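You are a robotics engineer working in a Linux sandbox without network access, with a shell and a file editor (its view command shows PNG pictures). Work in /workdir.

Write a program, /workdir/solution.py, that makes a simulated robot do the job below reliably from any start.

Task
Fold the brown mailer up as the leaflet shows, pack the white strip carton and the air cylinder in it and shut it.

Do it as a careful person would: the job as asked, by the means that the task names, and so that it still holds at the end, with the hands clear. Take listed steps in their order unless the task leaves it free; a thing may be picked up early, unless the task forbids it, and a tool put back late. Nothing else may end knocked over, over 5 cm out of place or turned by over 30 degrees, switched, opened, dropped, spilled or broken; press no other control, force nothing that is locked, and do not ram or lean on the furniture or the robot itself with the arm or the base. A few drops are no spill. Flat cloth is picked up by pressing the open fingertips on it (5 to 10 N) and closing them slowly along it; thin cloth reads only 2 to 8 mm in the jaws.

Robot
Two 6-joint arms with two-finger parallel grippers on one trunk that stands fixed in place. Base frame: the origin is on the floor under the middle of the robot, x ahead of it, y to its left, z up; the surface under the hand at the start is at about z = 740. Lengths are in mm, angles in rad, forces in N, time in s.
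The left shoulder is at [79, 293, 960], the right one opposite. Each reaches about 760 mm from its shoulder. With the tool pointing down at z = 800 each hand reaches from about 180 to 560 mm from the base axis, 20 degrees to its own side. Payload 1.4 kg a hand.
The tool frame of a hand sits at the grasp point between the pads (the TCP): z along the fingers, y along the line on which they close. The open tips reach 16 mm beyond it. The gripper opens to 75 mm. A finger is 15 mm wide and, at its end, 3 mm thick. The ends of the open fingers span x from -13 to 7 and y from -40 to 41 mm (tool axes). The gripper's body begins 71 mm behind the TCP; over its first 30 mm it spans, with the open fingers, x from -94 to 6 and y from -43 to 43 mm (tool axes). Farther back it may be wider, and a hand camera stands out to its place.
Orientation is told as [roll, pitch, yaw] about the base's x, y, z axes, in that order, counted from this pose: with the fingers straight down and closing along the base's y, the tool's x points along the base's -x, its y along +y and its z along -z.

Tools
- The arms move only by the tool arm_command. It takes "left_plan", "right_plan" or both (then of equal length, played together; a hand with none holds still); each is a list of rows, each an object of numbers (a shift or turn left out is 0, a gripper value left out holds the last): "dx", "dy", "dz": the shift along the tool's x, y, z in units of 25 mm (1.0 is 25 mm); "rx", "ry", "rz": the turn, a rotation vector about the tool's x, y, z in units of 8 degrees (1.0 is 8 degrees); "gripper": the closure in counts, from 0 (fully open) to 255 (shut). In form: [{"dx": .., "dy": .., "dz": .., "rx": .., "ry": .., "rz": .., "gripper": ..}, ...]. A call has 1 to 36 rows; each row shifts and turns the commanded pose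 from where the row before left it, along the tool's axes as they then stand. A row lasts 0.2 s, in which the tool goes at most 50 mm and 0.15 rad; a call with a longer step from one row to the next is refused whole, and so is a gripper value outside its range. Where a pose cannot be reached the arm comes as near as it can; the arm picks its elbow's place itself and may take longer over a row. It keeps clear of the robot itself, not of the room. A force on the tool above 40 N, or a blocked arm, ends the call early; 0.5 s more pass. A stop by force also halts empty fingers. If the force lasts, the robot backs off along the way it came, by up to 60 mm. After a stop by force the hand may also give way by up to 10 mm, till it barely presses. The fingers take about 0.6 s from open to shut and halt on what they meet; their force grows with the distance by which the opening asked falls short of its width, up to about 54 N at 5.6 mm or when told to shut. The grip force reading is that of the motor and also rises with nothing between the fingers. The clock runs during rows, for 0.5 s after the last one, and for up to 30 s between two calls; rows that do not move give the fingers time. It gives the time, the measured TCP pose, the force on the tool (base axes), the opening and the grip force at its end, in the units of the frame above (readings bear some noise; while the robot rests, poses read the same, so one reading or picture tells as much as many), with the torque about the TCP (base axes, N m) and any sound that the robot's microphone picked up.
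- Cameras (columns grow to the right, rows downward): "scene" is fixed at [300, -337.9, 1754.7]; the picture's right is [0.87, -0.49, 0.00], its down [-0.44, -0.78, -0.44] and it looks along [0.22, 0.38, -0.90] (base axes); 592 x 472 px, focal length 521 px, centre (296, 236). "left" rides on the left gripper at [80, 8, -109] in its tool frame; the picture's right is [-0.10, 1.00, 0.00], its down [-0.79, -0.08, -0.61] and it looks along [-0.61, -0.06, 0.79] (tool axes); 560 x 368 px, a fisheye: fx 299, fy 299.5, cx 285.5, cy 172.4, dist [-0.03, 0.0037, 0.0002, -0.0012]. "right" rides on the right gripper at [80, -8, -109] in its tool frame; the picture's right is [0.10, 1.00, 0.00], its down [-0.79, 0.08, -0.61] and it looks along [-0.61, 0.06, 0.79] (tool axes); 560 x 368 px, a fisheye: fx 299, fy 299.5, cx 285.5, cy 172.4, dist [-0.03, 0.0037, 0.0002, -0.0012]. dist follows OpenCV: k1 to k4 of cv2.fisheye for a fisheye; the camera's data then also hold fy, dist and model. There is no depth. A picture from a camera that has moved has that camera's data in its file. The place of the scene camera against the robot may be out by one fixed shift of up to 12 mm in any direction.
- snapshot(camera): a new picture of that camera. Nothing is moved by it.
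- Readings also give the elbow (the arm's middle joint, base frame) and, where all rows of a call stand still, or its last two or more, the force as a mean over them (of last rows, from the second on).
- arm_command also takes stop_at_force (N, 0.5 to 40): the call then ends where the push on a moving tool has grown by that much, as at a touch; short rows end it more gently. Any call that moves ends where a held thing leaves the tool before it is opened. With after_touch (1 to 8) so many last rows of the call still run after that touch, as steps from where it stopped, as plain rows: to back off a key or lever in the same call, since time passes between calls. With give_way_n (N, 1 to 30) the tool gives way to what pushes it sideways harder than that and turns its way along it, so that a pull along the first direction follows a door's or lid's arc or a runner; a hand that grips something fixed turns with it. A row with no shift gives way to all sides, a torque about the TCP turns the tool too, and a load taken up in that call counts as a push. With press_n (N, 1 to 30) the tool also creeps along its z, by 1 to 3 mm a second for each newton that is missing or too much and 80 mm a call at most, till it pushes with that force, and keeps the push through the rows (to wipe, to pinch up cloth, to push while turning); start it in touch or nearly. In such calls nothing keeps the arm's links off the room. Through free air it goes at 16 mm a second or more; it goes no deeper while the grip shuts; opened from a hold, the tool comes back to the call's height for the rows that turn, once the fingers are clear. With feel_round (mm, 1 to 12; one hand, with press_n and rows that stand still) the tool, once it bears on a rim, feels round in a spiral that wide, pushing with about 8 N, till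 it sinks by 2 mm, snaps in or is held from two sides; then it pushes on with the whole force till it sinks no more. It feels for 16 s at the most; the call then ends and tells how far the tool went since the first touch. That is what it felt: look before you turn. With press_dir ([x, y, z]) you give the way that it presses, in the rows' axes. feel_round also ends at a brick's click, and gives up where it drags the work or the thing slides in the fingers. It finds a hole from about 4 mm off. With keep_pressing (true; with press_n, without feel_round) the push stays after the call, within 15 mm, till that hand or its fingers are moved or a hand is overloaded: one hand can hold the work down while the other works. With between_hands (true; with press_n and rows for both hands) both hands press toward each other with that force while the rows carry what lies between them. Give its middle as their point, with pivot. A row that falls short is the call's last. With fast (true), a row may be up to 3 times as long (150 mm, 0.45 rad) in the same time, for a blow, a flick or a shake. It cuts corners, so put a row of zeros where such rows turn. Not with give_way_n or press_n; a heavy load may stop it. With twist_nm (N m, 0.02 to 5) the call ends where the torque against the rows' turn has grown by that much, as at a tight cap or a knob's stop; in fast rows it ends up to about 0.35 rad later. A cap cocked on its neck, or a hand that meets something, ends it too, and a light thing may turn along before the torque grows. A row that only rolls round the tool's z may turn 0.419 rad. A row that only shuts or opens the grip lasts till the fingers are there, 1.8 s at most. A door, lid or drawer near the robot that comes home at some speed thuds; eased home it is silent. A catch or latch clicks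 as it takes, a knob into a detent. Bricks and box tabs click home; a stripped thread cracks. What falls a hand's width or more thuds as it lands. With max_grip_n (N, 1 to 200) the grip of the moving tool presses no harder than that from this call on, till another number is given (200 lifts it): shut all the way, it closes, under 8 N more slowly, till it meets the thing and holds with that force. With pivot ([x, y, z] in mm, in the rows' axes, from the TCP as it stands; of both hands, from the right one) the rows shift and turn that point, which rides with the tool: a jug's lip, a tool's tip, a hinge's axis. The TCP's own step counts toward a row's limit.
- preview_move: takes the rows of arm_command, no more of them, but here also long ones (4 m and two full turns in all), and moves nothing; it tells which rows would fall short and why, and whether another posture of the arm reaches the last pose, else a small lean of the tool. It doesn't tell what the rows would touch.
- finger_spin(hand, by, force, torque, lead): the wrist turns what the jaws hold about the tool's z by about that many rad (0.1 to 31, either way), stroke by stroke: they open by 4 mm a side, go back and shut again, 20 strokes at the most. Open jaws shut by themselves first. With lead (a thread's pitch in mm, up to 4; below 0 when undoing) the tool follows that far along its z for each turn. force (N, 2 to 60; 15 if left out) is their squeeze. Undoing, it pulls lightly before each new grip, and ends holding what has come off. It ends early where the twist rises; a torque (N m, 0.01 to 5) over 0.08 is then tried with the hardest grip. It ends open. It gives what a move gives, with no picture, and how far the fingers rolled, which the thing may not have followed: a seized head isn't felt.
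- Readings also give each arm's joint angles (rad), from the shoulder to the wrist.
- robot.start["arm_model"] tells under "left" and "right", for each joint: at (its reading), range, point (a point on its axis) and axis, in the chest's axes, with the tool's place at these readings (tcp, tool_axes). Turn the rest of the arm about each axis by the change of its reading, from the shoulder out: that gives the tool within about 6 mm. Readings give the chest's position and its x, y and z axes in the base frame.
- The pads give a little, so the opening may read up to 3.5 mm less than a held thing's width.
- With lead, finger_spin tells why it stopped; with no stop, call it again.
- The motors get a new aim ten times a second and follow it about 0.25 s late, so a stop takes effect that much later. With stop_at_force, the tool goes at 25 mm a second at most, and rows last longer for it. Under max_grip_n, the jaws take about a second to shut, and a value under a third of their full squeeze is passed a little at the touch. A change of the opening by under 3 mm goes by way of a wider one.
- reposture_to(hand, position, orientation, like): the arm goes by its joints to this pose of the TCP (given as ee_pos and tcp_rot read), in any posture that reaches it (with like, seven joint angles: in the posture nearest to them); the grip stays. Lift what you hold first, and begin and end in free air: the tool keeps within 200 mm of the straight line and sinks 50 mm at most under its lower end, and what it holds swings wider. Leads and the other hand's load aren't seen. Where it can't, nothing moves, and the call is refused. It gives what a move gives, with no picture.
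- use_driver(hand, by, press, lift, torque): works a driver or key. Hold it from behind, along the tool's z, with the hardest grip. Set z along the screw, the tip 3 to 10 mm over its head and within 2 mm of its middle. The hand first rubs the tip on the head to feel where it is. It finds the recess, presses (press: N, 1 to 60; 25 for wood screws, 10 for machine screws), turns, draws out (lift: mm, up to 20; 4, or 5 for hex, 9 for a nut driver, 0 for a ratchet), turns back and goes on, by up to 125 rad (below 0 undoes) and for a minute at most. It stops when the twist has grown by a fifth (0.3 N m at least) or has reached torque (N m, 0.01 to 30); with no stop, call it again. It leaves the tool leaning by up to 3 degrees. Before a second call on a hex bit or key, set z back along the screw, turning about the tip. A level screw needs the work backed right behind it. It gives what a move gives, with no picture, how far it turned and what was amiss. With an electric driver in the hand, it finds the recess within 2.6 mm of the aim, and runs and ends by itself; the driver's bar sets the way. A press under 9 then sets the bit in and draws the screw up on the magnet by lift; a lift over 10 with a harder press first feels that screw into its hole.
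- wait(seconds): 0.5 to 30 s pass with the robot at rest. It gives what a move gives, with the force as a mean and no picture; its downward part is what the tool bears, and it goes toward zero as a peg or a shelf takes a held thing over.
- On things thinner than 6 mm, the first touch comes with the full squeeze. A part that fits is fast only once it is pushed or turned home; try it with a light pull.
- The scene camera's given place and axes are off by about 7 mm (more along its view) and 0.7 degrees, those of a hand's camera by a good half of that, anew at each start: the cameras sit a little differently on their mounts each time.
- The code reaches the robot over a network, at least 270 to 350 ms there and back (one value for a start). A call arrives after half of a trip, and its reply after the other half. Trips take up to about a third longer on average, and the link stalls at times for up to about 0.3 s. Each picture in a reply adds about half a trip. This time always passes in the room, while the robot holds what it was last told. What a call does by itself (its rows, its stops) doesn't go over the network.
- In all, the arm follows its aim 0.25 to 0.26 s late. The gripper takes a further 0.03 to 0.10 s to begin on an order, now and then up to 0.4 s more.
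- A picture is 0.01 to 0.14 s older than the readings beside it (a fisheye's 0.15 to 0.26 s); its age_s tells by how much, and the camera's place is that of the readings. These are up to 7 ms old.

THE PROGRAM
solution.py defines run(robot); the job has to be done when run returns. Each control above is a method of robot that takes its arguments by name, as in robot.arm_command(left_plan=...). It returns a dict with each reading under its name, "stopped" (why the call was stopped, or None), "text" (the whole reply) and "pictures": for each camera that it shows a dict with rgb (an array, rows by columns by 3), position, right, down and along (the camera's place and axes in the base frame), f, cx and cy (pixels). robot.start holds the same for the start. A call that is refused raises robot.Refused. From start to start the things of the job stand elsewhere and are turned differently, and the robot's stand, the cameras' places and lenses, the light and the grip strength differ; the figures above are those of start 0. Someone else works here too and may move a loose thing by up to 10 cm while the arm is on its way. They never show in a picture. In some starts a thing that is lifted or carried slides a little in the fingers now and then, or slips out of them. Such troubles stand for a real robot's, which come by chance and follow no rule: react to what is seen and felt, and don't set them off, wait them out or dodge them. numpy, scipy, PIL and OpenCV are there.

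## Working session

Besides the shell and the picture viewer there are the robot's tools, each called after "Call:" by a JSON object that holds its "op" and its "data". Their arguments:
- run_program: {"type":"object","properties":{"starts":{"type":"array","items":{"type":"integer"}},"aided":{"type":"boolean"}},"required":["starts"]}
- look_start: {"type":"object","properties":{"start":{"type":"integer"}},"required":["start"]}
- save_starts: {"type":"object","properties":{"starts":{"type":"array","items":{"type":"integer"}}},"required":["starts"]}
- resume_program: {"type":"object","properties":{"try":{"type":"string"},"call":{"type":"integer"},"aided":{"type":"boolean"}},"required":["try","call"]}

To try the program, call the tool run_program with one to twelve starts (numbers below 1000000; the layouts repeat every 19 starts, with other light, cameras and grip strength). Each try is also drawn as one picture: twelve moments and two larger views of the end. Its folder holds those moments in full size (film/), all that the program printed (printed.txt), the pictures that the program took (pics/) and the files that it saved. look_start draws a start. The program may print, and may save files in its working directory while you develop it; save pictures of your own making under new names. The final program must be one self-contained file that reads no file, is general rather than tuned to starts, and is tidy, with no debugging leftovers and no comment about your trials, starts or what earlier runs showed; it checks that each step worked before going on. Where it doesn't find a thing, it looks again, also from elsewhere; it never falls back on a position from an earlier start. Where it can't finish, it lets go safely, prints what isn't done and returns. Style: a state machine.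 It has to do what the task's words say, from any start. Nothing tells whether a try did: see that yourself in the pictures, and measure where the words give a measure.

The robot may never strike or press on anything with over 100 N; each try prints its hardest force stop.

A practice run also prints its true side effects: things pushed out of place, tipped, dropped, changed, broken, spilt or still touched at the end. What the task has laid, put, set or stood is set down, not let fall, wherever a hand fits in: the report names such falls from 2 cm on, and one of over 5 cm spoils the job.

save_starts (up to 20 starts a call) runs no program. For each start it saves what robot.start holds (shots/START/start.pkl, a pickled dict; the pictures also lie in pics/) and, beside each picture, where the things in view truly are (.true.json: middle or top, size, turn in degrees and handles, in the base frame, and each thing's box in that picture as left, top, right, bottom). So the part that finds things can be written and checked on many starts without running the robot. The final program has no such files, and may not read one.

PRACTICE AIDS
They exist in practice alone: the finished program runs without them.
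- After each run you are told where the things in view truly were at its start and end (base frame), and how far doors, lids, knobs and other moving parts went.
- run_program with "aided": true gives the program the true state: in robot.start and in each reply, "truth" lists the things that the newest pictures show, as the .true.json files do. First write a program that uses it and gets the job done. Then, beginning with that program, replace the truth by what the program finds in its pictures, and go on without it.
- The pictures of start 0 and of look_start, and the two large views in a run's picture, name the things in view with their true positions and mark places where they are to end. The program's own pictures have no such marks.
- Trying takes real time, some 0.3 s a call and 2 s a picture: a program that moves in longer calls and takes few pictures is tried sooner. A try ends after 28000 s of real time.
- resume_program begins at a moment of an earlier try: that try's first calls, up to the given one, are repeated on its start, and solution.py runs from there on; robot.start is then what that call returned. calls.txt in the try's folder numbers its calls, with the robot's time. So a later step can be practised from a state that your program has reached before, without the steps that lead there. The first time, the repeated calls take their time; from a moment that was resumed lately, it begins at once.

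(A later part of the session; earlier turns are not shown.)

```bash
cd /workdir; for s in 199 202 233; do echo "### $s"; awk '/FORCED/{f=1} f' runs/071_start$s/trace.txt | grep -vE "overviews|stand_asi|anchor|   see |rise:|scan:|see:3" | cut -c1-135 | awk '/   item/{it=$0; next} /leaning/{print it " |" $0; next} {print}' | head -75; done
```

```text
### 199
FORCED drop carton -27 85
299 drop:5 r(7,-27,98)d(-3,-2,-2)F(-2,-1,-1)w44 M(389,14,-0.5) B=84 flap=-1 F=84 lid=6
300 drop:6 r(7,-27,98)d(-3,-2,-2)F(-0,0,-0)w55 M(389,15,-0.5)
301 drop:8 l(-58,199,260)d(-1,-0,-3)F(-0,1,-0)w0
302 drop:8 l(-95,395,305)d(-1,-0,-0)F(-1,-3,-2)w75
303 drop:8 r(7,-27,260)d(-1,-1,1)F(-0,-2,-1)w55 Lw=1
304 drop:8 r(-157,-556,305)d(2,1,1)F(1,0,0)w74 M(389,15,-1.0) LBe=90 LFe=90 Li=100 Lo=90
   item carton 0.52 (371,-2,108) err(8.4,23.6,18.2) |   leaning 0.87 [  3. -24.  42.] [[390.0, -10.0, 783.0]]
308 drop:8 r(-45,-200,130)d(-2,-2,1)F(-2,-2,0)w74 M(389,15,-0.5) B=84 F=84 lid=6 RBe=90 RFe=90 Ri=100 Ro=90 Rt=79
309 look_insi:3 r(-10,-45,110)d(-2,0,2)F(-1,-2,-0)w74 M(390,16,0.3) Li=100
310 look_at:1 #35 right
   item carton 0.56 (378,22,94) err(30.5,17.9,3.7) |   leaning 0.70 [  5. -21.  41.] [[391.0, -8.0, 783.0]]
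311 look_insi:5 r(-40,-170,120)d(1,3,0)F(3,3,0)w0 LFe=90
== 313 pack carton t=760 16:14:10
316 shift:10 r(-10,-45,110)d(0,-0,0)F(-3,-4,-0)w0 M(390,16,0.3) B=84 flap=-1 F=84 lid=6
317 shift:11 r(3,-51,55)d(-1,2,3)F(0,-0,1)w69 Li=100
318 shift:12 r(3,-51,55)d(-0,-0,1)F(-0,1,1)w0 M(390,16,0.0)
319 set_down:3 r(3,-51,55)d(-3,-2,-3)F(0,1,0)w68
320 set_down:4 r(3,-51,55)d(-1,-1,-1)F(-0,1,-1)w57
321 set_down:5 r(3,-51,150)d(-1,-1,-4)F(0,-1,-2)w69 flap=-1
322 look_insi:3 r(-10,-45,110)d(2,-1,4)F(1,-1,1)w75
323 look_at:1 #37 right
   item carton 0.66 (394,-1,90) err(2.6,-0.7,-0.3) |   leaning 0.51 [-25. -51.  45.] [[389.0, -3.0, 753.0]]
324 look_insi:5 r(-40,-170,120)d(0,0,1)F(3,2,-2)w0 LBe=90 LFe=90 Li=100 Lo=90
== 326 pack carton t=786 16:14:35
329 shift:10 r(-10,-45,110)d(0,-1,1)F(3,4,-0)w0 B=84 flap=-1 F=84 lid=6
330 shift:11 r(2,-41,10)d(1,2,2)F(0,0,0)w57 M(390,16,0.2) Li=100 Lo=90
331 shift:12 r(2,-41,10)d(1,1,2)F(1,1,2)w46
332 shift:14 r(8,-20,24)d(-1,-3,-3)F(-2,-2,-2)w46 M(389,13,0.2) LBe=90
333 set_down:3 r(8,-20,11)d(-3,-4,-0)F(-1,-1,3)w46 LFe=90
334 set_down:4 r(8,-20,11)d(-0,-1,1)F(-0,-1,0)w53 Lt=80
335 set_down:5 r(8,-20,106)d(-1,-2,-4)F(2,3,-1)w53 M(389,13,0.0) flap=-1
336 look_insi:3 r(-10,-45,110)d(-1,-2,-2)F(-1,-1,-1)w75 Lw=1
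337 look_at:1 #39 right
   item carton 0.76 (399,12,90) err(0.5,-2.0,-1.3) |   leaning 0.54 [-12. -32.  46.] [[392.0, 12.0, 753.0]]
338 look_insi:5 r(-40,-170,120)d(1,-1,1)F(2,2,0)w0 LBe=90 LFe=90 Li=100 Lo=90
== 340 pack carton t=813 16:15:07
343 push_back:4 r(-30,0,95)d(-2,0,1)F(2,3,-0)w0 M(389,13,0.2) B=84 flap=-1 F=84 lid=6
344 push_back:5 r(-30,-0,12)d(-0,1,3)F(-2,-2,1)w0 LBe=90 RBe=90
345 push_back:6 r(-15,0,12)d(-3,0,3)F(-2,-1,1)w44 M(382,16,3.3) F=83 Lt=79 Ri=101
346 push_back:7 r(-12,0,95)d(-3,0,-4)F(3,3,-1)w0 flap=-1 lid=6
347 look_insi:3 r(-10,-45,110)d(-1,-1,-2)F(1,1,0)w75 M(382,16,3.4) Lw=1 RBe=90
348 look_at:1 #41 right
   item carton 0.74 (419,13,90) err(-1.1,-1.6,-0.3) |   leaning 0.53 [ -2. -31.  46.] [[413.0, 14.0, 753.0]]
349 look_insi:5 r(-40,-170,120)d(-0,-2,2)F(2,3,-0)w0 M(382,16,3.0) LBe=90 LFe=90 Li=100 Lo=90
== 351 pack carton t=834 16:15:34
== 351 pack cylinder t=834 16:15:34
354 drop:8 l(113,400,100)d(-0,-1,2)F(-7,-2,-1)w75 M(382,16,3.4) B=84 flap=-1 F=83 lid=6
355 look_at:1 #43 left
   item cylinder 0.88 (505,399,-36) err(-7.6,-0.3,-0.8) |   leaning 0.00 [-22. 161.  37.] [[496.0, 403.0, 749.0]]
356 drop:8 l(144,376,7)d(0,3,3)F(6,1,-1)w75 LBe=90
357 drop:8 l(144,376,7)d(-1,2,-0)F(0,-0,-0)w32
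358 drop:8 l(144,376,42)d(-4,0,-9)F(5,1,-3)w32
359 drop:8 l(-10,230,46)d(-3,-0,-2)F(5,-1,-3)w32 M(382,16,3.0) LFe=90 Li=100 Lo=90 Lt=79
FORCED drop cylinder 60 85
360 drop:5 l(-19,60,96)d(-1,1,-2)F(-2,1,-2)w32 M(382,16,3.4) B=84 flap=-1 F=83 lid=6
361 drop:6 l(-19,60,96)d(-1,0,-1)F(-1,1,0)w42
362 drop:8 l(-19,60,260)d(-0,0,-1)F(-1,0,-2)w42 M(382,16,3.0) RBe=90 Ri=101 Ro=90
363 drop:8 l(-61,399,305)d(-2,-2,-1)F(1,0,-0)w75 M(382,16,3.4) B=84
364 drop:8 r(-49,-200,260)d(-2,-0,-3)F(-1,1,-1)w0
365 drop:8 r(-186,-545,305)d(2,1,-0)F(1,-2,1)w75 M(382,16,3.0) LBe=90 LFe=90 Li=100 Lo=90 Lt=79 Lw=1
   item cylinder 0.67 (360,64,-96) err(-10.7,-2.2,-3.8) |   leaning 0.82 [-24.  52.  45.] [[354.0, 75.0, 784.0]]
369 drop:8 l(-45,200,130)d(1,1,2)F(1,1,1)w75 M(382,16,3.4) B=84 F=83 lid=6 Ri=101 Rt=79
370 look_insi:3 l(-10,45,110)d(1,-1,1)F(-4,3,-2)w75 M(383,15,2.8) lid=5
371 look_at:1 #45 left
   item cylinder 0.48 (360,41,-96) err(-32.1,-1.2,-3.3) |   leaning 0.76 [-20.  57.  49.] [[356.0, 74.0, 784.0]]
372 look_insi:5 l(-40,170,120)d(1,-1,-1)F(2,-2,0)w0 RFe=90
== 374 pack cylinder t=883 16:16:27
377 drop:8 l(-14,85,185)d(0,0,1)F(-1,0,-2)w75 flap=-1 lid=5
378 look_at:1 #47 left
   item cylinder 0.46 (356,34,-90) err(-40.0,2.5,2.7) |   leaning 0.75 [-23.  60.  52.] [[356.0, 74.0, 784.0]]
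379 drop:8 l(-23,62,49)d(1,-2,13)F(-1,-1,6)w75 M(383,15,2.8) B=84 F=83 LBe=90
380 drop:8 l(-23,62,49)d(0,0,1)F(-1,1,1)w32 M(384,15,2.3) F=84 Rt=78
381 drop:8 l(-23,62,144)d(-0,3,-6)F(-2,2,-2)w32 M(384,15,2.0) flap=-1
382 drop:8 l(-10,230,106)d(0,2,-2)F(4,1,-2)w32 RBe=90 Ri=101 Ro=90
### 202
FORCED drop carton -55 85
322 drop:5 r(7,-55,98)d(-3,-2,-3)F(-0,-2,-1)w45 M(391,11,2.1) B=84 flap=-1 lid=7
323 drop:6 r(7,-55,98)d(-1,-1,-1)F(-1,0,0)w54
324 drop:8 l(-52,201,260)d(-1,1,-3)F(1,0,0)w0 LBe=90 Li=100
325 drop:8 l(-74,400,305)d(-0,-1,-1)F(-0,-1,-0)w75
326 drop:8 r(7,-55,260)d(0,-0,1)F(0,1,-0)w54 Lw=6
327 drop:8 r(-187,-546,305)d(-1,1,-1)F(-2,4,-4)w74 M(391,11,2.0) LBe=90 LFe=90 Lo=90
   item carton 0.48 (382,-25,118) err(10.8,16.2,25.4) |   leaning 0.78 [  7. -52.  46.] [[397.0, -39.0, 790.0]]
331 drop:8 r(2,-79,181)d(-1,-1,-0)F(-2,-1,-1)w74 M(391,11,2.1) B=84 F=84 lid=7 RBe=90 RFe=90 Ro=90 Rt=79
332 look_at:1 #37 right LBe=90 LFe=90
   item carton 0.55 (375,2,93) err(38.9,21.7,-0.1) |   leaning 0.72 [  3. -53.  46.] [[397.0, -39.0, 790.0]]
333 drop:8 r(3,-55,44)d(24,19,32)F(-0,-0,4)w74 M(414,6,13.4 t5 z6) flap=5 Lo=90 lid=10
334 drop:8 r(3,-55,44)d(31,21,29)F(1,-0,3)w0 M(414,6,13.2 t5 z6) flap=4
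335 drop:8 r(3,-55,44)d(30,22,29)F(1,-1,2)w75 M(414,6,13.4 t8 z8) flap=8 lid=12
336 drop:8 r(3,-55,129)d(-0,-3,-7)F(5,4,-0)w75 M(413,6,13.2) flap=1 Lw=6 lid=6
337 drop:8 r(3,-55,260)d(2,0,-2)F(-3,-5,-2)w75
338 drop:8 r(-187,-546,305)d(-0,-1,-0)F(-0,0,-0)w75 M(413,6,13.0) LBe=90
   item carton 0.48 (416,-36,130) err(5.1,13.5,25.9) |   leaning 0.75 [ 37. -55.  48.] [[429.0, -42.0, 790.0]]
TROUBLE 339 pack carton the carton lies out of reach [('pack', 1868), ('_t', 2168), ('transfer', 1301)]
pack carton: the carton lies out of reach
== 342 pack carton t=808 16:14:24
343 slide:4 r(-63,-0,38)d(1,1,3)F(-1,-0,1)w40 M(413,6,13.2) B=84 F=84 lid=6 Ri=100 Ro=90 Rt=79
344 slide:5 r(-63,-0,38)d(1,-0,2)F(1,-1,1)w3g53 M(413,6,13.5)
345 slide:10 r(-100,25,38)d(4,-1,2)F(0,-0,1)w3g53 M(376,8,0.9 t0 z1) Li=101
346 slide:12 r(-63,0,38)d(3,1,2)F(0,-1,0)w39 M(375,8,0.5)
347 slide:13 r(-115,0,100)d(-1,0,-2)F(-2,-1,-1)w39 flap=1
   item carton 0.48 (364,-27,115) err(11.9,16.5,24.4) |   leaning 0.79 [  7. -52.  46.] [[379.0, -42.0, 790.0]]
357 slide:4 r(-63,-0,38)d(0,2,3)F(-1,1,1)w40 M(375,8,0.5) B=84 F=84 lid=6 Ro=90 Rt=79
358 slide:5 r(-63,-0,38)d(1,1,2)F(0,-1,1)w3g53 M(374,8,0.5)
359 slide:10 r(-64,75,38)d(2,-1,1)F(-3,-7,2)w3g53 M(373,80,-0.7 t0 z1)
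360 slide:12 r(-63,0,38)d(2,0,1)F(1,-1,-0)w40 M(373,80,-0.5)
361 slide:13 r(-115,0,100)d(-2,0,-2)F(4,5,1)w40 flap=1
364 drop:8 r(5,-150,181)d(0,-1,1)F(1,0,0)w74 M(373,80,-0.5) B=84
365 look_at:1 #43 right M(373,80,-1.0) RBe=90 RFe=90
   item carton 0.20 (361,-8,-144) err(-44.2,16.7,-53.1) |   leaning 0.71 [  3. -54.  47.] [[377.0, 32.0, 790.0]]
366 drop:8 r(3,-90,190)d(-0,-2,1)F(-2,-1,-1)w74 lid=6
367 look_at:1 #44 right
   item carton 0.50 (356,89,87) err(53.1,23.1,-2.1) |   leaning 0.74 [  3. -52.  45.] [[377.0, 32.0, 790.0]]
368 drop:8 r(3,-53,43)d(11,12,21)F(0,-0,2)w74 M(380,79,2.8 t0 z1) B=84 flap=2 F=84
369 drop:8 r(3,-53,43)d(15,14,18)F(1,-1,2)w0 M(381,79,2.8 t0 z1) flap=1
370 drop:8 r(3,-53,43)d(14,13,18)F(-1,-1,2)w75 M(381,80,2.8 t2 z2) flap=2
371 drop:8 r(3,-53,128)d(-1,-3,-10)F(5,4,0)w75 M(382,80,2.6) flap=1 LFe=90
372 drop:8 l(-45,203,260)d(-1,1,-3)F(-0,-1,-2)w75 Li=101
373 drop:8 l(-73,328,305)d(-0,-2,-3)F(3,1,1)w75
374 drop:8 r(3,-53,260)d(1,0,-3)F(3,4,2)w75 Lw=6
375 drop:8 r(-146,-622,305)d(-1,-1,-1)F(-1,3,-3)w75 M(382,80,3.0) LBe=90 LFe=90 Lo=90
   item carton 0.55 (400,60,107) err(23.2,-12.0,13.9) |   leaning 0.75 [ 18. -50.  44.] [[388.0, 32.0, 790.0]]
377 drop:8 r(-2,-77,180)d(1,-3,1)F(-2,-2,-0)w75 M(382,80,2.6) B=84 RBe=90 RFe=90 Ro=90 Rt=79
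378 look_at:1 #46 right LFe=90
   item carton 0.55 (369,70,98) err(35.7,18.6,5.4) |   leaning 0.67 [ 17. -52.  45.] [[388.0, 32.0, 790.0]]
379 drop:8 r(18,-52,42)d(0,1,4)F(-0,-1,0)w67 M(382,80,2.7) LBe=90 Lo=90
380 drop:8 r(18,-52,42)d(-0,1,4)F(4,6,1)w48 M(381,79,2.7)
381 drop:8 r(18,-52,137)d(-2,-3,-14)F(-1,-1,-3)w48 M(381,79,2.6) flap=1 Lw=6
382 drop:8 r(180,-398,102)d(-5,-1,-4)F(-7,1,-2)w48 M(408,68,16.0) Lo=90
383 drop:8 r(180,-398,21)d(-4,-1,-2)F(-1,-0,1)w48
384 drop:8 r(180,-398,7)d(-2,-1,1)F(2,-0,3)w47
385 drop:8 r(180,-398,7)d(-2,-1,0)F(-1,-0,-1)w75
386 drop:8 r(180,-398,102)d(-1,-1,-4)F(-1,1,-1)w75
== 386 pack carton t=920 16:16:44
389 slide:4 r(-63,-0,38)d(0,2,8)F(1,-1,3)w40 M(410,68,15.8) B=84 F=84 Lt=78 lid=7 RFe=90 Ro=90 Rt=79
390 slide:5 r(-63,-0,38)d(-0,0,5)F(-0,-0,0)w0g41 M(410,69,15.8)
TROUBLE 390 pack carton the front wall was missed [('pack', 1863), ('ready', 1637), ('slide', 1595)]
pack carton: the front wall was missed
391 let_go:6 r(-68,-0,83)d(-1,-1,-4)F(1,1,0)w0
== 396 pack carton t=945 16:17:10
397 slide:4 r(-63,0,38)d(1,1,3)F(0,1,0)w40 M(410,69,15.8) B=84 F=84 RFe=90 Ri=100 Ro=90 Rt=79
398 slide:5 r(-63,0,38)d(1,1,1)F(0,0,-0)w3g53 M(409,68,15.5 t0 z1)
399 slide:10 r(-113,-32,38)d(5,3,2)F(6,3,1)w3g53 M(376,11,0.5 t0 z1) Lw=6
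400 slide:12 r(-63,0,38)d(2,0,-1)F(-1,0,-0)w40 M(375,10,0.9)
401 slide:13 r(-115,0,100)d(-1,-1,-2)F(1,2,-1)w40 flap=1
406 drop:8 r(110,-359,100)d(-0,2,1)F(0,-0,0)w74 M(375,10,1.0) flap=1
407 look_at:1 #49 right
   item carton 0.87 (554,-317,24) err(0.6,-2.2,-0.6) |   leaning 0.00 [ 215. -127.   58.] [[551.0, -319.0, 750.0]]
408 drop:8 r(171,-334,7)d(1,0,4)F(0,0,0)w74 B=84
409 drop:8 r(171,-334,7)d(1,1,1)F(-2,-0,-0)w45
### 233
FORCED drop carton -40 85
316 drop:5 r(7,-40,98)d(-2,-1,-2)F(-2,-2,-1)w45 B=84 lid=6
317 drop:6 r(7,-40,98)d(-1,-0,-1)F(-1,-2,-0)w55 M(404,15,2.3)
318 drop:8 l(-57,202,260)d(-0,1,-2)F(-3,-2,-3)w0 M(404,15,2.5) Lo=90
319 drop:8 l(-80,401,305)d(-0,-2,-0)F(1,0,1)w75
320 drop:8 r(7,-40,260)d(1,0,-2)F(-0,-1,-2)w55 M(404,15,2.3) Lw=1
321 drop:8 r(-195,-545,305)d(-0,2,-1)F(-1,2,-4)w75 M(404,15,3.0) LBe=90 LFe=90 Lo=90
   item carton 0.53 (439,-12,-65) err(-4.6,34.2,20.9) |   leaning 0.81 [  6. -35.  48.] [[409.0, -20.0, 786.0]]
325 drop:8 r(8,-72,167)d(-0,-0,0)F(-1,-2,-0)w75 M(404,15,2.3) B=84 F=84 lid=5 RBe=90 RFe=90 Ro=90 Rt=79
326 look_at:1 #38 right Ri=100
   item carton 0.48 (434,-12,-68) err(-5.0,29.0,17.9) |   leaning 0.80 [  6. -35.  48.] [[409.0, -20.0, 786.0]]
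327 drop:8 r(6,-37,45)d(16,11,22)F(-2,-1,2)w75 M(412,12,6.7 t2 z3) LBe=90 Lo=90
328 drop:8 r(6,-37,45)d(21,14,20)F(2,-0,2)w0 M(414,12,7.8 t2 z3)
329 drop:8 r(6,-37,45)d(20,14,20)F(1,-1,3)w75 M(414,12,7.8 t4 z4) lid=6
330 drop:8 r(6,-37,130)d(-1,-1,-4)F(-1,-1,-1)w75 M(414,12,7.9) Lw=1 lid=4
331 drop:8 r(6,-37,260)d(2,-0,-3)F(2,1,1)w75
332 drop:8 r(-195,-545,305)d(-0,0,-2)F(1,1,-2)w75 M(414,12,8.0) LBe=90 LFe=90 Lo=90
   item carton 0.52 (452,-12,-60) err(-4.3,34.8,21.4) |   leaning 0.55 [ 44. -32.  46.] [[422.0, -22.0, 786.0]]
334 drop:8 l(-162,510,305)d(-1,-1,0)F(0,-1,0)w75 r(-340,-591,305)d(3,1,0)F(-1,-1,0)w75
336 drop:8 l(-80,401,305)d(-0,-1,-1)F(-1,1,-0)w75 r(-195,-545,305)d(0,1,-1)F(-2,1,-3)w75 LBe=90 LFe=90 Li=100 Lo=90 Lt=79 Lw=1
   item carton 0.52 (452,-12,-60) err(-4.3,34.8,21.4) |   leaning 0.55 [ 44. -32.  46.] [[422.0, -22.0, 786.0]]
337 drop:8 l(-64,265,305)d(0,-1,-1)F(-0,-1,0)w75 r(-93,-432,305)d(0,0,-0)F(-1,1,-2)w75 M(414,12,7.7) B=84 F=84 lid=4
339 drop:8 l(-80,401,305)d(-1,-1,0)F(1,-1,-0)w75 r(-195,-545,305)d(-1,0,-1)F(-0,2,-3)w75 M(414,12,8.0)
   item carton 0.53 (452,-12,-58) err(-4.3,34.8,22.9) |   leaning 0.56 [ 44. -32.  46.] [[422.0, -22.0, 786.0]]
340 drop:8 l(-288,564,305)d(1,-2,1)F(1,-1,-1)w75 r(-60,-284,305)d(1,-1,0)F(-1,-0,-1)w75 M(414,12,7.9) B=84 F=84 lid=4 RBe=90 Ri=100 Ro=
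342 drop:8 l(-80,401,305)d(-1,1,-1)F(-2,-2,-4)w75 r(-195,-545,305)d(-1,0,-0)F(0,2,-2)w75 M(414,12,8.0) LBe=90 LFe=90 Li=100 Lo=90 Lt=79
   item carton 0.52 (452,-12,-58) err(-4.3,34.8,22.9) |   leaning 0.55 [ 44. -32.  46.] [[422.0, -22.0, 786.0]]
343 drop:8 r(5,-344,265)d(-2,-1,0)F(-3,-0,-1)w75 lid=4 RBe=90 Ri=100 Ro=90 Rt=79
344 look_at:1 #43 right RFe=90
   item carton 0.58 (526,-524,-21) err(512.8,31.0,59.9) |   leaning 0.50 [ 38. -44.  52.] [[422.0, -22.0, 786.0]]
345 drop:8 r(-95,-339,265)d(0,-0,-2)F(0,-0,1)w75 F=84
346 look_at:1 #44 right
   item carton 0.56 (528,-525,-13) err(514.9,33.6,68.4) |   leaning 0.54 [ 37. -45.  53.] [[422.0, -22.0, 786.0]]
347 drop:8 r(-92,-280,265)d(2,-1,1)F(1,-1,1)w75 M(414,12,7.9) B=84
348 look_at:1 #45 right M(414,12,8.0) Ri=100
   item carton 0.49 (523,-523,-35) err(511.8,28.8,46.9) |   leaning 0.00 [339. -36.  48.] [[422.0, -22.0, 786.0]]
349 drop:8 r(-32,-72,265)d(0,-0,0)F(-1,-1,-1)w75 M(414,12,7.9) B=84
350 look_at:1 #46 right
   item carton 0.56 (412,-373,117) err(347.0,-58.4,18.4) |   leaning 0.30 [-49. -41.  37.] [[422.0, -22.0, 786.0]]
351 drop:8 r(-35,-132,265)d(-1,1,1)F(-2,-0,-1)w75
352 look_at:1 #47 right
   item carton 0.50 (461,-11,-61) err(-3.9,43.9,19.9) |   leaning 0.54 [ 43. -37.  48.] [[422.0, -22.0, 786.0]]
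353 drop:8 r(-195,-545,305)d(-1,2,-1)F(-2,3,-3)w75 M(414,12,8.0) LBe=90 LFe=90 Li=100 Lo=90
354 drop:8 r(-45,-200,130)d(-3,-1,-1)F(-1,-1,1)w75 M(414,12,7.9) B=84 F=84 lid=4 RFe=90 Ri=100 Ro=90 Rt=79
355 drop:8 r(-10,-45,110)d(-0,1,0)F(-1,-2,0)w75 Li=100
356 look_at:1 #48 right RBe=90
   item carton 0.48 (436,-28,-71) err(9.1,16.5,9.9) |   leaning 0.78 [ 18. -40.  50.] [[422.0, -22.0, 786.0]]
357 drop:8 r(-40,-170,120)d(1,-0,-3)F(2,3,-1)w0 LFe=90
358 drop:8 r(-0,-60,162)d(-1,-1,0)F(-2,-3,-0)w75 Lw=1
359 look_at:1 #49 right Li=100
   item carton 0.50 (454,-11,-58) err(-4.3,36.8,22.9) |   leaning 0.54 [ 44. -35.  48.] [[422.0, -22.0, 786.0]]
360 drop:8 r(-0,-60,260)d(1,0,-5)F(4,3,2)w75
361 drop:8 r(-195,-545,305)d(-1,-0,-0)F(-1,2,-3)w75 M(414,12,8.0) LBe=90 LFe=90 Lo=90
   item carton 0.53 (452,-12,-60) err(-4.3,34.8,21.4) |   leaning 0.55 [ 44. -32.  46.] [[422.0, -22.0, 786.0]]
363 drop:8 l(-162,510,305)d(0,-2,1)F(-0,-1,-0)w75 r(-340,-591,305)d(1,1,0)F(0,1,-0)w75
365 drop:8 l(-80,401,305)d(-2,-0,-2)F(-0,2,2)w75 r(-195,-545,305)d(-0,1,-2)F(1,-4,2)w75 LBe=90 LFe=90 Li=100 Lo=90 Lt=79 Lw=1
   item carton 0.52 (452,-12,-58) err(-4.3,34.8,22.9) |   leaning 0.55 [ 44. -32.  46.] [[422.0, -22.0, 786.0]]
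366 drop:8 l(-64,265,305)d(-2,-0,-1)F(-1,0,-1)w75 r(-93,-432,305)d(-1,1,-2)F(-3,1,-2)w75 M(414,12,7.7) B=84 F=84 lid=4
368 drop:8 l(-80,401,305)d(-1,-1,1)F(2,1,2)w75 r(-195,-545,305)d(0,1,1)F(-1,3,-3)w75 M(414,12,8.0)
   item carton 0.53 (452,-12,-58) err(-4.3,34.8,22.9) |   leaning 0.56 [ 44. -32.  46.] [[422.0, -22.0, 786.0]]
369 drop:8 l(-288,564,305)d(2,-3,0)F(1,-0,-0)w75 r(-60,-284,305)d(-2,-1,-1)F(-0,-0,-1)w75 M(414,12,7.9) B=84 F=84 lid=4 RFe=90 Ri=100 R
371 drop:8 l(-80,401,305)d(-2,-2,1)F(1,2,1)w75 r(-195,-545,305)d(1,1,-1)F(-2,4,-4)w75 M(414,12,8.0) LBe=90 LFe=90 Li=100 Lo=90 Lt=79 Lw
   item carton 0.52 (452,-12,-58) err(-4.3,34.8,22.9) |   leaning 0.55 [ 44. -32.  46.] [[422.0, -22.0, 786.0]]
372 drop:8 r(5,-344,265)d(-0,-0,1)F(-1,0,0)w75 lid=4 RFe=90 Ri=100 Ro=90 Rt=79
373 look_at:1 #54 right
   item carton 0.58 (525,-522,-23) err(511.1,30.6,58.4) |   leaning 0.32 [ 35. -44.  52.] [[422.0, -22.0, 786.0]]
374 drop:8 r(-95,-339,265)d(1,-0,-1)F(3,0,1)w75 F=84
375 look_at:1 #55 right
   item carton 0.56 (528,-527,-13) err(516.1,33.1,68.4) |   leaning 0.54 [ 38. -46.  53.] [[422.0, -22.0, 786.0]]
376 drop:8 r(-92,-280,265)d(0,-1,0)F(1,-0,-0)w75 M(414,12,7.9) B=84
377 look_at:1 #56 right M(414,12,8.0) Ri=100
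   item carton 0.48 (524,-524,-33) err(512.7,29.6,48.4) |   leaning 0.00 [339. -36.  48.] [[422.0, -22.0, 786.0]]
378 drop:8 r(-32,-72,265)d(-0,-1,0)F(-2,-1,-0)w75 M(414,12,7.9) B=84
379 look_at:1 #57 right
   item carton 0.56 (413,-374,117) err(348.2,-58.0,18.4) |   leaning 0.29 [-49. -41.  37.] [[422.0, -22.0, 786.0]]
```

```bash
cd /workdir && f() { grep -vE "overviews|stand_asi|anchor|   see |rise:|scan:|see:3|,305\)" | cut -c1-${1:-170} | awk '/   item/{it=$0; next} /leaning/{print it " |" $0; next} {print}'; }; awk '/FORCED drop cyl/{f=1} f' runs/071_start202/trace.txt | f 230 | head -34; echo ...; grep -B7 -A3 "TROUBLE 556" runs/071_start202/trace.txt | f 300; echo "### 233"; awk '/FORCED drop cyl/{f=1} f' runs/071_start233/trace.txt | f | head -12;  echo "### 229"; awk '/FORCED drop cyl/{f=1} f' runs/071_start229/trace.txt | f | grep item | head -14; grep -B3 -A3 "TROUBLE" runs/071_start105/trace.txt | cut -c1-330; grep -B3 -A1 "TROUBLE 60" runs/071_start202/trace.txt | cut -c1-330; awk '/def drag/{f=1} /def lies_at/{exit} f{print}' src/e_job.py
```

```text
FORCED drop cylinder 85 85
440 drop:5 l(-19,85,96)d(-5,3,-1)F(-1,-0,-1)w31 M(370,14,3.9) B=84 F=83 lid=7
441 drop:6 l(-19,85,96)d(-3,1,0)F(-0,2,0)w42
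442 drop:8 l(-19,85,260)d(-1,1,-2)F(-2,1,-1)w42 M(370,14,4.0) flap=1 RBe=90 Ri=101 Ro=90
444 drop:8 r(-52,-201,260)d(-1,-0,-3)F(-1,0,-1)w0 Lw=6
   item cylinder 0.85 (343,62,96) err(-10.6,0.8,0.4) |   leaning 0.80 [-38.  44.  52.] [[342.0, 48.0, 752.0]]
449 drop:8 l(-25,92,100)d(-2,2,1)F(-1,1,-0)w75 M(370,14,3.9) B=84 F=83 lid=7 Ri=101 Rt=78
450 look_at:1 #56 left
   item cylinder 0.62 (343,60,96) err(-8.6,0.5,0.4) |   leaning 0.00 [ 1. 72. 66.] [[342.0, 48.0, 752.0]]
451 drop:8 l(-25,92,260)d(1,-1,-2)F(1,-2,1)w75
   item cylinder 0.84 (343,62,96) err(-10.6,0.8,0.4) |   leaning 0.80 [-38.  44.  52.] [[342.0, 48.0, 752.0]]
454 drop:8 l(-25,92,100)d(-1,1,1)F(-0,1,-0)w75 M(370,14,3.9) B=84 F=83 lid=7 Ri=101 Rt=78
455 look_at:1 #58 left
   item cylinder 0.62 (342,61,-85) err(-9.1,-1.0,0.4) |   leaning 0.40 [ 2. 39. 35.] [[342.0, 48.0, 752.0]]
456 drop:8 l(-25,92,260)d(0,-1,-1)F(2,-1,1)w75
   item cylinder 0.85 (343,62,96) err(-10.6,0.8,0.4) |   leaning 0.80 [-38.  44.  52.] [[342.0, 48.0, 752.0]]
459 drop:8 l(-25,92,100)d(-2,2,-1)F(-1,1,0)w75 M(370,14,3.9) B=84 F=83 lid=7 Ri=101 Rt=78
460 look_at:1 #60 left
   item cylinder 0.62 (343,61,-86) err(-9.0,0.2,-1.1) |   leaning 0.39 [ 2. 40. 36.] [[342.0, 48.0, 752.0]]
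461 drop:8 l(-24,47,7)d(-5,11,54)F(-2,2,26)w74 M(370,14,4.1 t2 z3) lid=6 RFe=90
462 drop:8 l(-24,47,7)d(-27,11,56)F(-4,0,27)w0 M(372,14,4.4) F=91 lid=7
463 drop:8 l(-24,47,7)d(-28,11,57)F(0,-0,-0)w75 M(372,14,4.2) left hand out of reach, approached as far as the arm can: row 1 (row 1: the arm can't take that pose from this posture; short by 0.0 mm and 0.105 rad)
464 drop:8 l(-24,47,7)d(-28,11,57)F(0,0,-0)w75
465 drop:8 l(-24,47,92)d(3,-4,-7)F(-3,3,-1)w75 M(372,14,4.4) lid=6
466 drop:8 l(-24,47,260)d(16,-10,-58)F(-0,0,0)w75 left hand out of reach, approached as far as the arm can: row 5 (row 5: joint 4 at its end (1 is at the shoulder); short by 21.0 mm and 0.052 rad)
TROUBLE 467 pack cylinder row 1 steps farther than a row can; nothing moved [('pack', 1868), ('_t', 2168), ('transfer', 1301)]
pack cylinder: row 1 steps farther than a row can; nothing moved
== 472 pack cylinder t=1110 16:20:12
476 drop:8 l(-27,93,100)d(0,0,0)F(-1,1,-0)w75 M(372,14,4.4) B=84 F=91 lid=6
477 look_at:1 #62 left
   item cylinder 0.59 (344,61,-86) err(-10.2,0.3,-0.6) |   leaning 0.00 [-0. 74. 67.] [[343.0, 47.0, 752.0]]
478 drop:8 l(-27,93,260)d(1,-1,-2)F(1,-1,1)w75 M(372,14,4.0) RBe=90 Ri=101 Ro=90
480 drop:8 r(-45,-200,260)d(-1,-0,-4)F(-3,-1,-2)w75
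   item cylinder 0.83 (345,62,96) err(-11.7,1.1,0.4) |   leaning 0.79 [-39.  44.  52.] [[343.0, 47.0, 752.0]]
...
 |   leaning 0.84 [-17.  45.  40.] [[381.0, 51.0, 752.0]]
553 drop:8 l(3,89,100)d(0,0,2)F(2,-2,1)w75 M(385,16,-6.4) B=83 F=82 lid=7 Ri=104 Rt=75
554 look_at:1 #85 left
   item cylinder 0.71 (384,65,80) err(-10.2,-0.0,-1.1) |   leaning 0.52 [17. 30. 29.] [[381.0, 51.0, 752.0]]
555 drop:8 l(-6,45,7)d(46,-32,46)F(-0,2,6)w75 M(405,13,-16.7 t13 z13) F=83 lid=18 RBe=90
556 drop:8 l(-6,45,7)d(65,-48,50)F(1,1,-0)w0 M(403,13,-16.7 t0 z1) lid=5 stopped: stopped in row 4 (left hand): the arm was blocked (forearm on something outside); the commanded pose is now th
TROUBLE 556 pack cylinder a move was cut short (stopped in row 4 (left hand): the arm was blocked (forearm on something outsid [('pack', 1868), ('_t', 2168), ('transfer', 1301)]
pack cylinder: a move was cut short (stopped in row 4 (left hand): the arm was blocked (forearm on something outside); the commanded pose is now the measured one)
557 let_go:6 l(49,7,100)d(-11,10,-10)F(0,0,-1)w0 M(403,13,-16.7) flap=-1 lid=6
### 233
FORCED drop cylinder 95 85
447 drop:5 l(-19,95,96)d(0,1,-1)F(-4,4,-2)w32 M(379,16,4.1) B=84 F=83 lid=5
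448 drop:6 l(-19,95,96)d(-1,0,-1)F(-1,0,-1)w42 M(379,15,4.1)
449 drop:8 l(-19,95,260)d(-2,0,0)F(-0,2,-1)w42 M(379,15,4.0) RBe=90 Ri=100 Ro=90
451 drop:8 r(-45,-200,260)d(0,-1,-3)F(-0,1,-0)w0 Lw=1
   item cylinder 0.80 (347,62,-86) err(-11.5,0.6,0.9) |   leaning 0.78 [-25.  45.  40.] [[350.0, 49.0, 752.0]]
456 drop:8 l(-24,94,100)d(-1,2,1)F(0,1,-0)w75 M(379,15,4.1) B=84 F=83 lid=5 Ri=100 Rt=79
457 look_at:1 #70 left
   item cylinder 0.70 (347,59,-86) err(-8.5,0.4,0.9) |   leaning 0.43 [ 4. 39. 36.] [[350.0, 49.0, 752.0]]
458 drop:8 l(-24,94,260)d(-1,2,-1)F(1,0,-0)w75
   item cylinder 0.80 (347,62,-86) err(-11.5,0.6,0.9) |   leaning 0.78 [-25.  45.  40.] [[350.0, 49.0, 752.0]]
461 drop:8 l(-24,94,100)d(-1,0,2)F(-1,1,0)w75 M(379,15,4.1) B=84 F=83 lid=5 Ri=100 Rt=79
### 229
   item cylinder 0.36 (424,-25,-42) err(165.8,61.3,43.1) |   leaning 0.30 [-40. 134.  49.] [[348.0, 136.0, 795.0]]
   item cylinder 0.35 (424,-25,-42) err(165.8,61.3,43.1) |   leaning 0.30 [-42. 134.  49.] [[348.0, 136.0, 795.0]]
   item cylinder 0.35 (424,-25,-42) err(165.8,61.3,43.1) |   leaning 0.26 [-42. 134.  49.] [[348.0, 136.0, 795.0]]
   item cylinder 0.35 (424,-25,-42) err(165.8,61.3,43.1) |   leaning 0.28 [-41. 134.  49.] [[348.0, 136.0, 795.0]]
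   item cylinder 0.28 (405,444,15) err(-302.3,87.0,-80.9) |   leaning 0.00 [12. 12. 36.] [[348.0, 136.0, 795.0]]
   item cylinder 0.70 (359,128,-68) err(7.5,11.6,16.1) |   leaning 0.49 [-40. 135.  48.] [[348.0, 136.0, 795.0]]
   item cylinder 0.30 (395,476,90) err(-335.8,79.7,-5.4) |   leaning 0.00 [339.  68.  65.] [[348.0, 136.0, 795.0]]
   item cylinder 0.29 (362,190,-108) err(-53.5,20.0,-23.9) |   leaning 0.31 [-46. 134.  49.] [[348.0, 136.0, 795.0]]
   item cylinder 0.35 (425,-25,138) err(166.3,63.0,43.1) |   leaning 0.00 [-189.  113.   88.] [[348.0, 136.0, 795.0]]
   item cylinder 0.36 (433,-32,-134) err(169.2,73.6,-48.9) |   leaning 0.01 [-49. 126.  59.] [[348.0, 132.0, 794.0]]
   item cylinder 0.31 (633,425,-83) err(-271.2,307.1,2.6) |   leaning 0.60 [-44. 136.  47.] [[348.0, 132.0, 794.0]]
   item cylinder 0.35 (433,-32,-133) err(169.2,73.1,-47.4) |   leaning 0.35 [-31. 133.  50.] [[348.0, 132.0, 794.0]]
   item cylinder 0.35 (433,-32,-133) err(169.2,73.1,-47.4) |   leaning 0.33 [-31. 133.  50.] [[348.0, 132.0, 794.0]]
   item cylinder 0.34 (433,-32,-133) err(169.2,73.1,-47.4) |   leaning 0.00 [13. 39. 50.] [[348.0, 132.0, 794.0]]
106 drag:17 l(185,115,13)d(-1,-0,3)F(1,1,1)w0 r(-90,-127,13)d(4,-3,5)F(-1,-0,1)w0 M(403,-157,37.6 t0 z1)
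107 drag:18 l(185,115,3)d(-3,1,-0)F(-0,-1,4)w0 r(-90,-127,3)d(4,-2,0)F(0,-1,4)w0
108 drag:23 l(68,302,3)d(30,-28,-3)F(-0,1,0)w0 r(29,-62,3)d(-21,-23,1)F(2,-2,1)w0 M(380,-94,63.6 t0 z1) stopped: stopped in row 17 (left hand): the force on the tool passed its limit at 40 N (the readings are from after the
TROUBLE 108 turn_blank a move was cut short (stopped in row 17 (left hand): the force on the tool passed its limit at 40 N  [('turn_blank', 1410), ('drag', 1393), ('go', 376)]
turn_blank: a move was cut short (stopped in row 17 (left hand): the force on the tool passed its limit at 40 N (the readings are from after the stop); the commanded pose is now the measured one)
109 let_go:6 l(98,273,44)d(-1,4,-3)F(0,-3,-2)w0
110 let_go:6 r(6,-84,48)d(-2,0,-5)F(3,-1,-2)w0
58 drag:17 l(185,115,13)d(-1,-2,4)F(-2,0,1)w0 r(0,-135,13)d(2,0,4)F(-0,-0,2)w0 M(295,-13,1.6)
59 drag:18 l(185,115,3)d(-2,-0,-0)F(-1,1,4)w0 r(0,-135,3)d(4,-0,-0)F(-2,-1,4)w0
60 drag:23 l(53,189,3)d(35,-7,-2)F(1,-0,0)w0 r(128,-113,3)d(-18,-10,-0)F(1,1,2)w0 M(313,-19,26.7 t0 z1) stopped: stopped in row 12 (left hand): the force on the tool passed its limit at 40 N (the readings are from after the
TROUBLE 60 turn_blank a move was cut short (stopped in row 12 (left hand): the force on the tool passed its limit at 40 N  [('turn_blank', 1410), ('drag', 1393), ('go', 376)]
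turn_blank: a move was cut short (stopped in row 12 (left hand): the force on the tool passed its limit at 40 N (the readings are from after the stop); the commanded pose is now the measured one)
    def drag(self, goal):
        """Slides the flat blank toward the goal under two fingertips, set far apart on small panels."""
        spots = [(x, s * y, CARD) for x, y in ((-90, 127), (0, 135), (90, 127), (185, 115), (265, 0), (-90, 0)) for s in (1, -1)]
        for share in (1, .7, .5, .3):
            stops = course(self.box, goal, share, 7)
            tracks = [np.array([apply(T, spot) for T in stops]) for spot in spots]
            handy = {h: [t for t in tracks if t[:, 0].min() > 268 and self.arms.span(h, t).max() < 530] for h in HANDS}
            pairs = [((a - b)[:, 1].min(), a, b) for a in handy['left'] for b in handy['right']]
            apart, *pair = max(pairs, key=lambda p: p[0], default=(0,))
            if apart > 190:
                break
        else:
            raise Trouble('the blank lies out of reach')
        ways = {h: [Way(P, self.arms.stance(h, P), push=2.5 * unit(v + 1e-6), width=0)
                    for P, v in zip(track, np.gradient(track, axis=0))] for h, track in zip(HANDS, pair)}
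        down = {h: np.array([0, 0, -4.5]) for h in HANDS}
        both = lambda k, *legs: {h: [ways[h][k].shifted(z=z).but(push=s * down[h]) for z, s in legs] for h in HANDS}
        self.arms.go(both(0, (45, 0), (10, 0)))
        self.arms.go(both(0, (0, 0), (0, 1)), step=6)
        for h in HANDS:
            while self.arms.reading[h + '_force'][2] < 2.5 and down[h][2] > -8:
                down[h][2] -= 2
                self.arms.go(both(0, (0, 1)))
        self.arms.go({h: [way.but(push=way.push + down[h]) for way in ways[h]] for h in HANDS}, step=16, turn=.08)
        self.arms.go(both(-1, (0, .9), (0, 0), (10, 0), (45, 0)), step=15)
        self.arms.go({h: [Way((330, 270, TABLE + 130), aim(), width=0).sided(h)] for h in HANDS})
        self.box = stops[-1]
```

```bash
cd /workdir; ls src; cat final.sh; cat mk.sh; awk '/def inside/{f=1} /def ears/{exit} f{print}' src/e_job.py | head -60
```

```text
a_geo.py
b_arm.py
c_box.py
d_see.py
dev.py
e_job.py
head.txt
over.py
tail.txt
#!/bin/bash
# builds the final solution.py from src/
(cat src/head.txt; cat src/[a-y]_*.py | grep -v '^ *#[@%]'; cat src/tail.txt) > ${1:-solution.py}; python3 wrap.py ${1:-solution.py}; python3 -c "import ast,sys; ast.parse(open('${1:-solution.py}').read())"; wc ${1:-solution.py}; date
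#!/bin/bash
# mk.sh FIRST LAST [run call]   (- for none)
q() { [ "$1" = "-" ] && echo None || echo "'$1'"; }
(cat src/[a-y]_*.py | sed 's/#% //'; cat src/dev.py; [ -f src/over.py ] && cat src/over.py
echo "FIRST=$(q "$1"); LAST=$(q "$2"); RESUME=${3:+('$3',$4)}${3:+ or }None") > solution.py; python3 -c "import solution"; date
    def inside(self, name):
        return bool((np.abs(self.corners(name)[:, :2] - (5, 0)) < (70, 104)).all())

    def holds(self, name, goals):
        """The easiest grip on an item (in its own frame), with the hand's way at one of the goals (cost, pose).

        A hand that is rolled to one side reaches farther that way. The item then settles square between the jaws.
        """
        hand, place, (length, width, _) = ITEM_HAND[name], self.items[name], ITEMS[name]
        shifts, side = (length / 2 - 22) * np.linspace(-1, 1, 5), math.degrees(math.asin(11 / width))
        free = lambda *ways: all(self.fits(way) and self.arms.reaches(hand, way, 23, .72) for way in ways)
        risk = lambda grip: sum(self.eyes.risk(way.moved(place)) for way in (grip, grip.shifted(z=45).toward(over(grip), .5)))
        takes = [(abs(shift) + abs(tilt) + 40 * abs(k) + risk(rolled), square, rolled)
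                 for heading, shift, tilt, k in itertools.product((0, 180), shifts, (0, 15, -15, 30, -30, 42), (0, 1, -1))
                 for square in [Way((shift, 0, 7), aim(heading, tilt))] for rolled in [square.but(R=rx(k * side) @ square.R)]]
        best = Hold(math.inf, None, None, None, None)
        for cost, square, rolled in sorted(takes, key=cheapest):
            if cost >= best.cost or not free(rolled.moved(place), rolled.moved(place).shifted(z=45)):
                continue
            lookouts = (over(rolled, tilt).moved(place) for tilt in (0, 15, -15, 30, -30))
            lookout = next(filter(free, lookouts), None)
            holds = [Hold(cost + more + self.eyes.risk(end), lookout, rolled, end, goal) for more, goal in goals if lookout and cost + more < best.cost
                     for turn in (0, 180) for end in [square.moved(goal @ pose(R=rz(turn)))]]
            best = next((hold for hold in sorted(holds, key=cheapest) if hold.cost < best.cost and free(hold.end, hold.end.shifted(z=85))), best)
        return best

    def match(self, view, name, near, reach, level=0):
        """An item's pose as a view shows it lying near a point or leaning on a side wall, or None."""
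        value, place = view.find_item(name, near, reach, level)
        #% self.arms.robot.compare_item(name, value, place)
        if self.walled:
            slant_value, slant_place = view.find_leaning(name, self.box)
            #% print('   leaning %.2f' % slant_value, apply(inv(self.box) @ slant_place, (0, 0, 10)).round(), [t['centre'] for t in self.arms.robot.truth().get('truth', []) if name in t['name']])
            if slant_value > max(value, MATCH - .04):
                return slant_place
        return place if value > (MATCH_INSIDE if level else MATCH) else None

    def look_at(self, name, near, reach, level=0):
        return self.match(self.eyes.look(ITEM_HAND[name]), name, near, reach, level)

    def look_inside(self, name):
        """An item's pose as its hand's camera sees it from over the open mailer, or None."""
        hand = ITEM_HAND[name]
        self.arms.travel(hand, self.finger(hand, -10, 45 * SIGN[hand], 110, OPEN), rest=1)
        place = self.look_at(name, self.box[:3, 3], 75, CARD)
        self.arms.go({hand: [self.finger(hand, -40, 170 * SIGN[hand], 120)]})
        return place

    def pick(self, name, goals):
        """Takes an item for one of the goals. Gives the hand's ways at both places, and that goal."""
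        hand, width = ITEM_HAND[name], ITEMS[name][1]
        for attempt in range(6):
            place = self.items[name]
            _, lookout, grip, end, goal = self.holds(name, goals)
            if grip is None:
                raise Trouble(f'the {name} lies out of reach')
            self.arms.travel(hand, lookout, rest=1)
            seen = self.look_at(name, place[:3, 3], 110)
            if seen is not None:
                self.items[name] = seen @ pose(R=rz(180 * (abs(yaw_of(inv(place) @ seen)) > 90)))
```

```bash
cd /workdir; grep -n "def \|^class " src/e_job.py; wc -l src/*.py
```

```text
43:def on_wall(x, hinge, angle, r, R, push=0, off=3, **rest):
50:def on_panel(name, point, angles, R, push=0, off=3, **rest):
56:def by_edge(x, creases, angles, deep=18, tilt=0, pull=0, down=0, width=PINCH):
66:def cheapest(option):
70:def over(grip, tilt=0):
76:def course(start, goal, share, count):
83:class Job:
84:    def __init__(self, robot):
92:    def work(self):
114:    def step(self, state):
119:    def frame(self):
124:    def walled(self):
127:    def move(self, paths, **how):
131:    def press(self, hand, way, force=16, drag=0):
134:    def firmly(self, hand, ways, axes=(1, 1, 1), more=(0, 0, 0), **how):
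145:    def here(self, hand):
148:    def expect(self, *outcomes):
152:    def fit(self, view, angles, loose, shift, turn):
164:    def judge(self, view, shift, turn, scale):
174:    def see(self, shift=10, turn=3):
190:    def moved_to(self, box):
195:    def overviews(self):
210:    def other_views(self):
223:    def let_go(self):
233:    def stand_aside(self):
245:    def viewpoint(self, hand, R, taken):
247:        def worth(way):
255:    def survey(self):
283:    def find(self, name):
295:    def scan(self, name):
311:    def fits(self, way):
318:    def corners(self, name):
322:    def inside(self, name):
325:    def holds(self, name, goals):
348:    def match(self, view, name, near, reach, level=0):
359:    def look_at(self, name, near, reach, level=0):
362:    def look_inside(self, name):
370:    def pick(self, name, goals):
397:    def set_down(self, name, way, room):
404:    def carrying_height(self, name, start, stop):
413:    def beside_wing(self, name, end):
418:    def transfer(self, name, goals, packing=False):
447:    def clear_table(self):
462:    def find_room(self, name, needed):
476:    def parking(self, name, needed, near):
486:    def handy(self, hand, spot):
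491:    def drag(self, goal):
519:    def lies_at(self, goal, tries):
524:    def turn_blank(self):
535:    def pinch(self, hand, grip, wide=50):
544:    def scoop(self, hand, y, z, grip):
555:    def take_edge(self, hand, names, creases, lifted, grip):
588:    def pin_from_front(self):
596:    def crease_back(self):
612:    def check_pinch(self, hand):
616:    def crease_front(self):
641:    def draw_forward(self, far):
651:    def back_wall(self):
678:    def front_wall(self):
708:    def slide(self, goal, heading=90):
723:    def turn_back(self):
738:    def rise(self, *hands):
747:    def review(self):
752:    def ready(self, room=32):
763:    def hold(self, hand, x=-14, z=CARD):
769:    def front_ear(self, hand):
780:    def back_ear(self, hand):
792:    def raise_front(self, hand):
808:    def square(self):
827:    def ears(self, hand):
846:    def crease_side(self, hand):
874:    def roll_side(self, hand):
881:        def lead(outer, bend, out, tilt, inward=0, down=0, width=None, off=2):
905:    def latch(self, hand):
925:    def bring_near(self, name, goals):
944:    def finger(self, hand, x, y, z, width=0, back=8):
948:    def shift(self, name):
968:    def push_back(self, name):
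978:    def pack(self, name):
1002:    def wing(self, hand):
1004:        def lead(angle, push=0, off=2, width=None):
1027:    def lid(self):
1031:    def lid_pose(self, lid, flap=None):
1035:    def flap_grip(self, lid, flap, push=0, out=0, width=0):
1040:    def wedge_grip(self, lid, width, along=0, down=0, tilt=None):
1046:    def bend_flap(self, lid):
1060:    def see_flap(self, lid, flap):
1066:    def finish_bend(self, lid):
1077:    def flap_in_jaws(self, lid):
1085:    def take_wedge(self, lid):
1110:    def lower_wedge(self, width):
1123:    def tuck(self):
1145:    def press_lid(self, width, seconds):
1153:    def lid_is_down(self):
1158:        def state(u):
1167:    def shut(self):
   148 src/a_geo.py
   305 src/b_arm.py
    51 src/c_box.py
   375 src/d_see.py
    96 src/dev.py
  1175 src/e_job.py
    23 src/over.py
  2173 total
```

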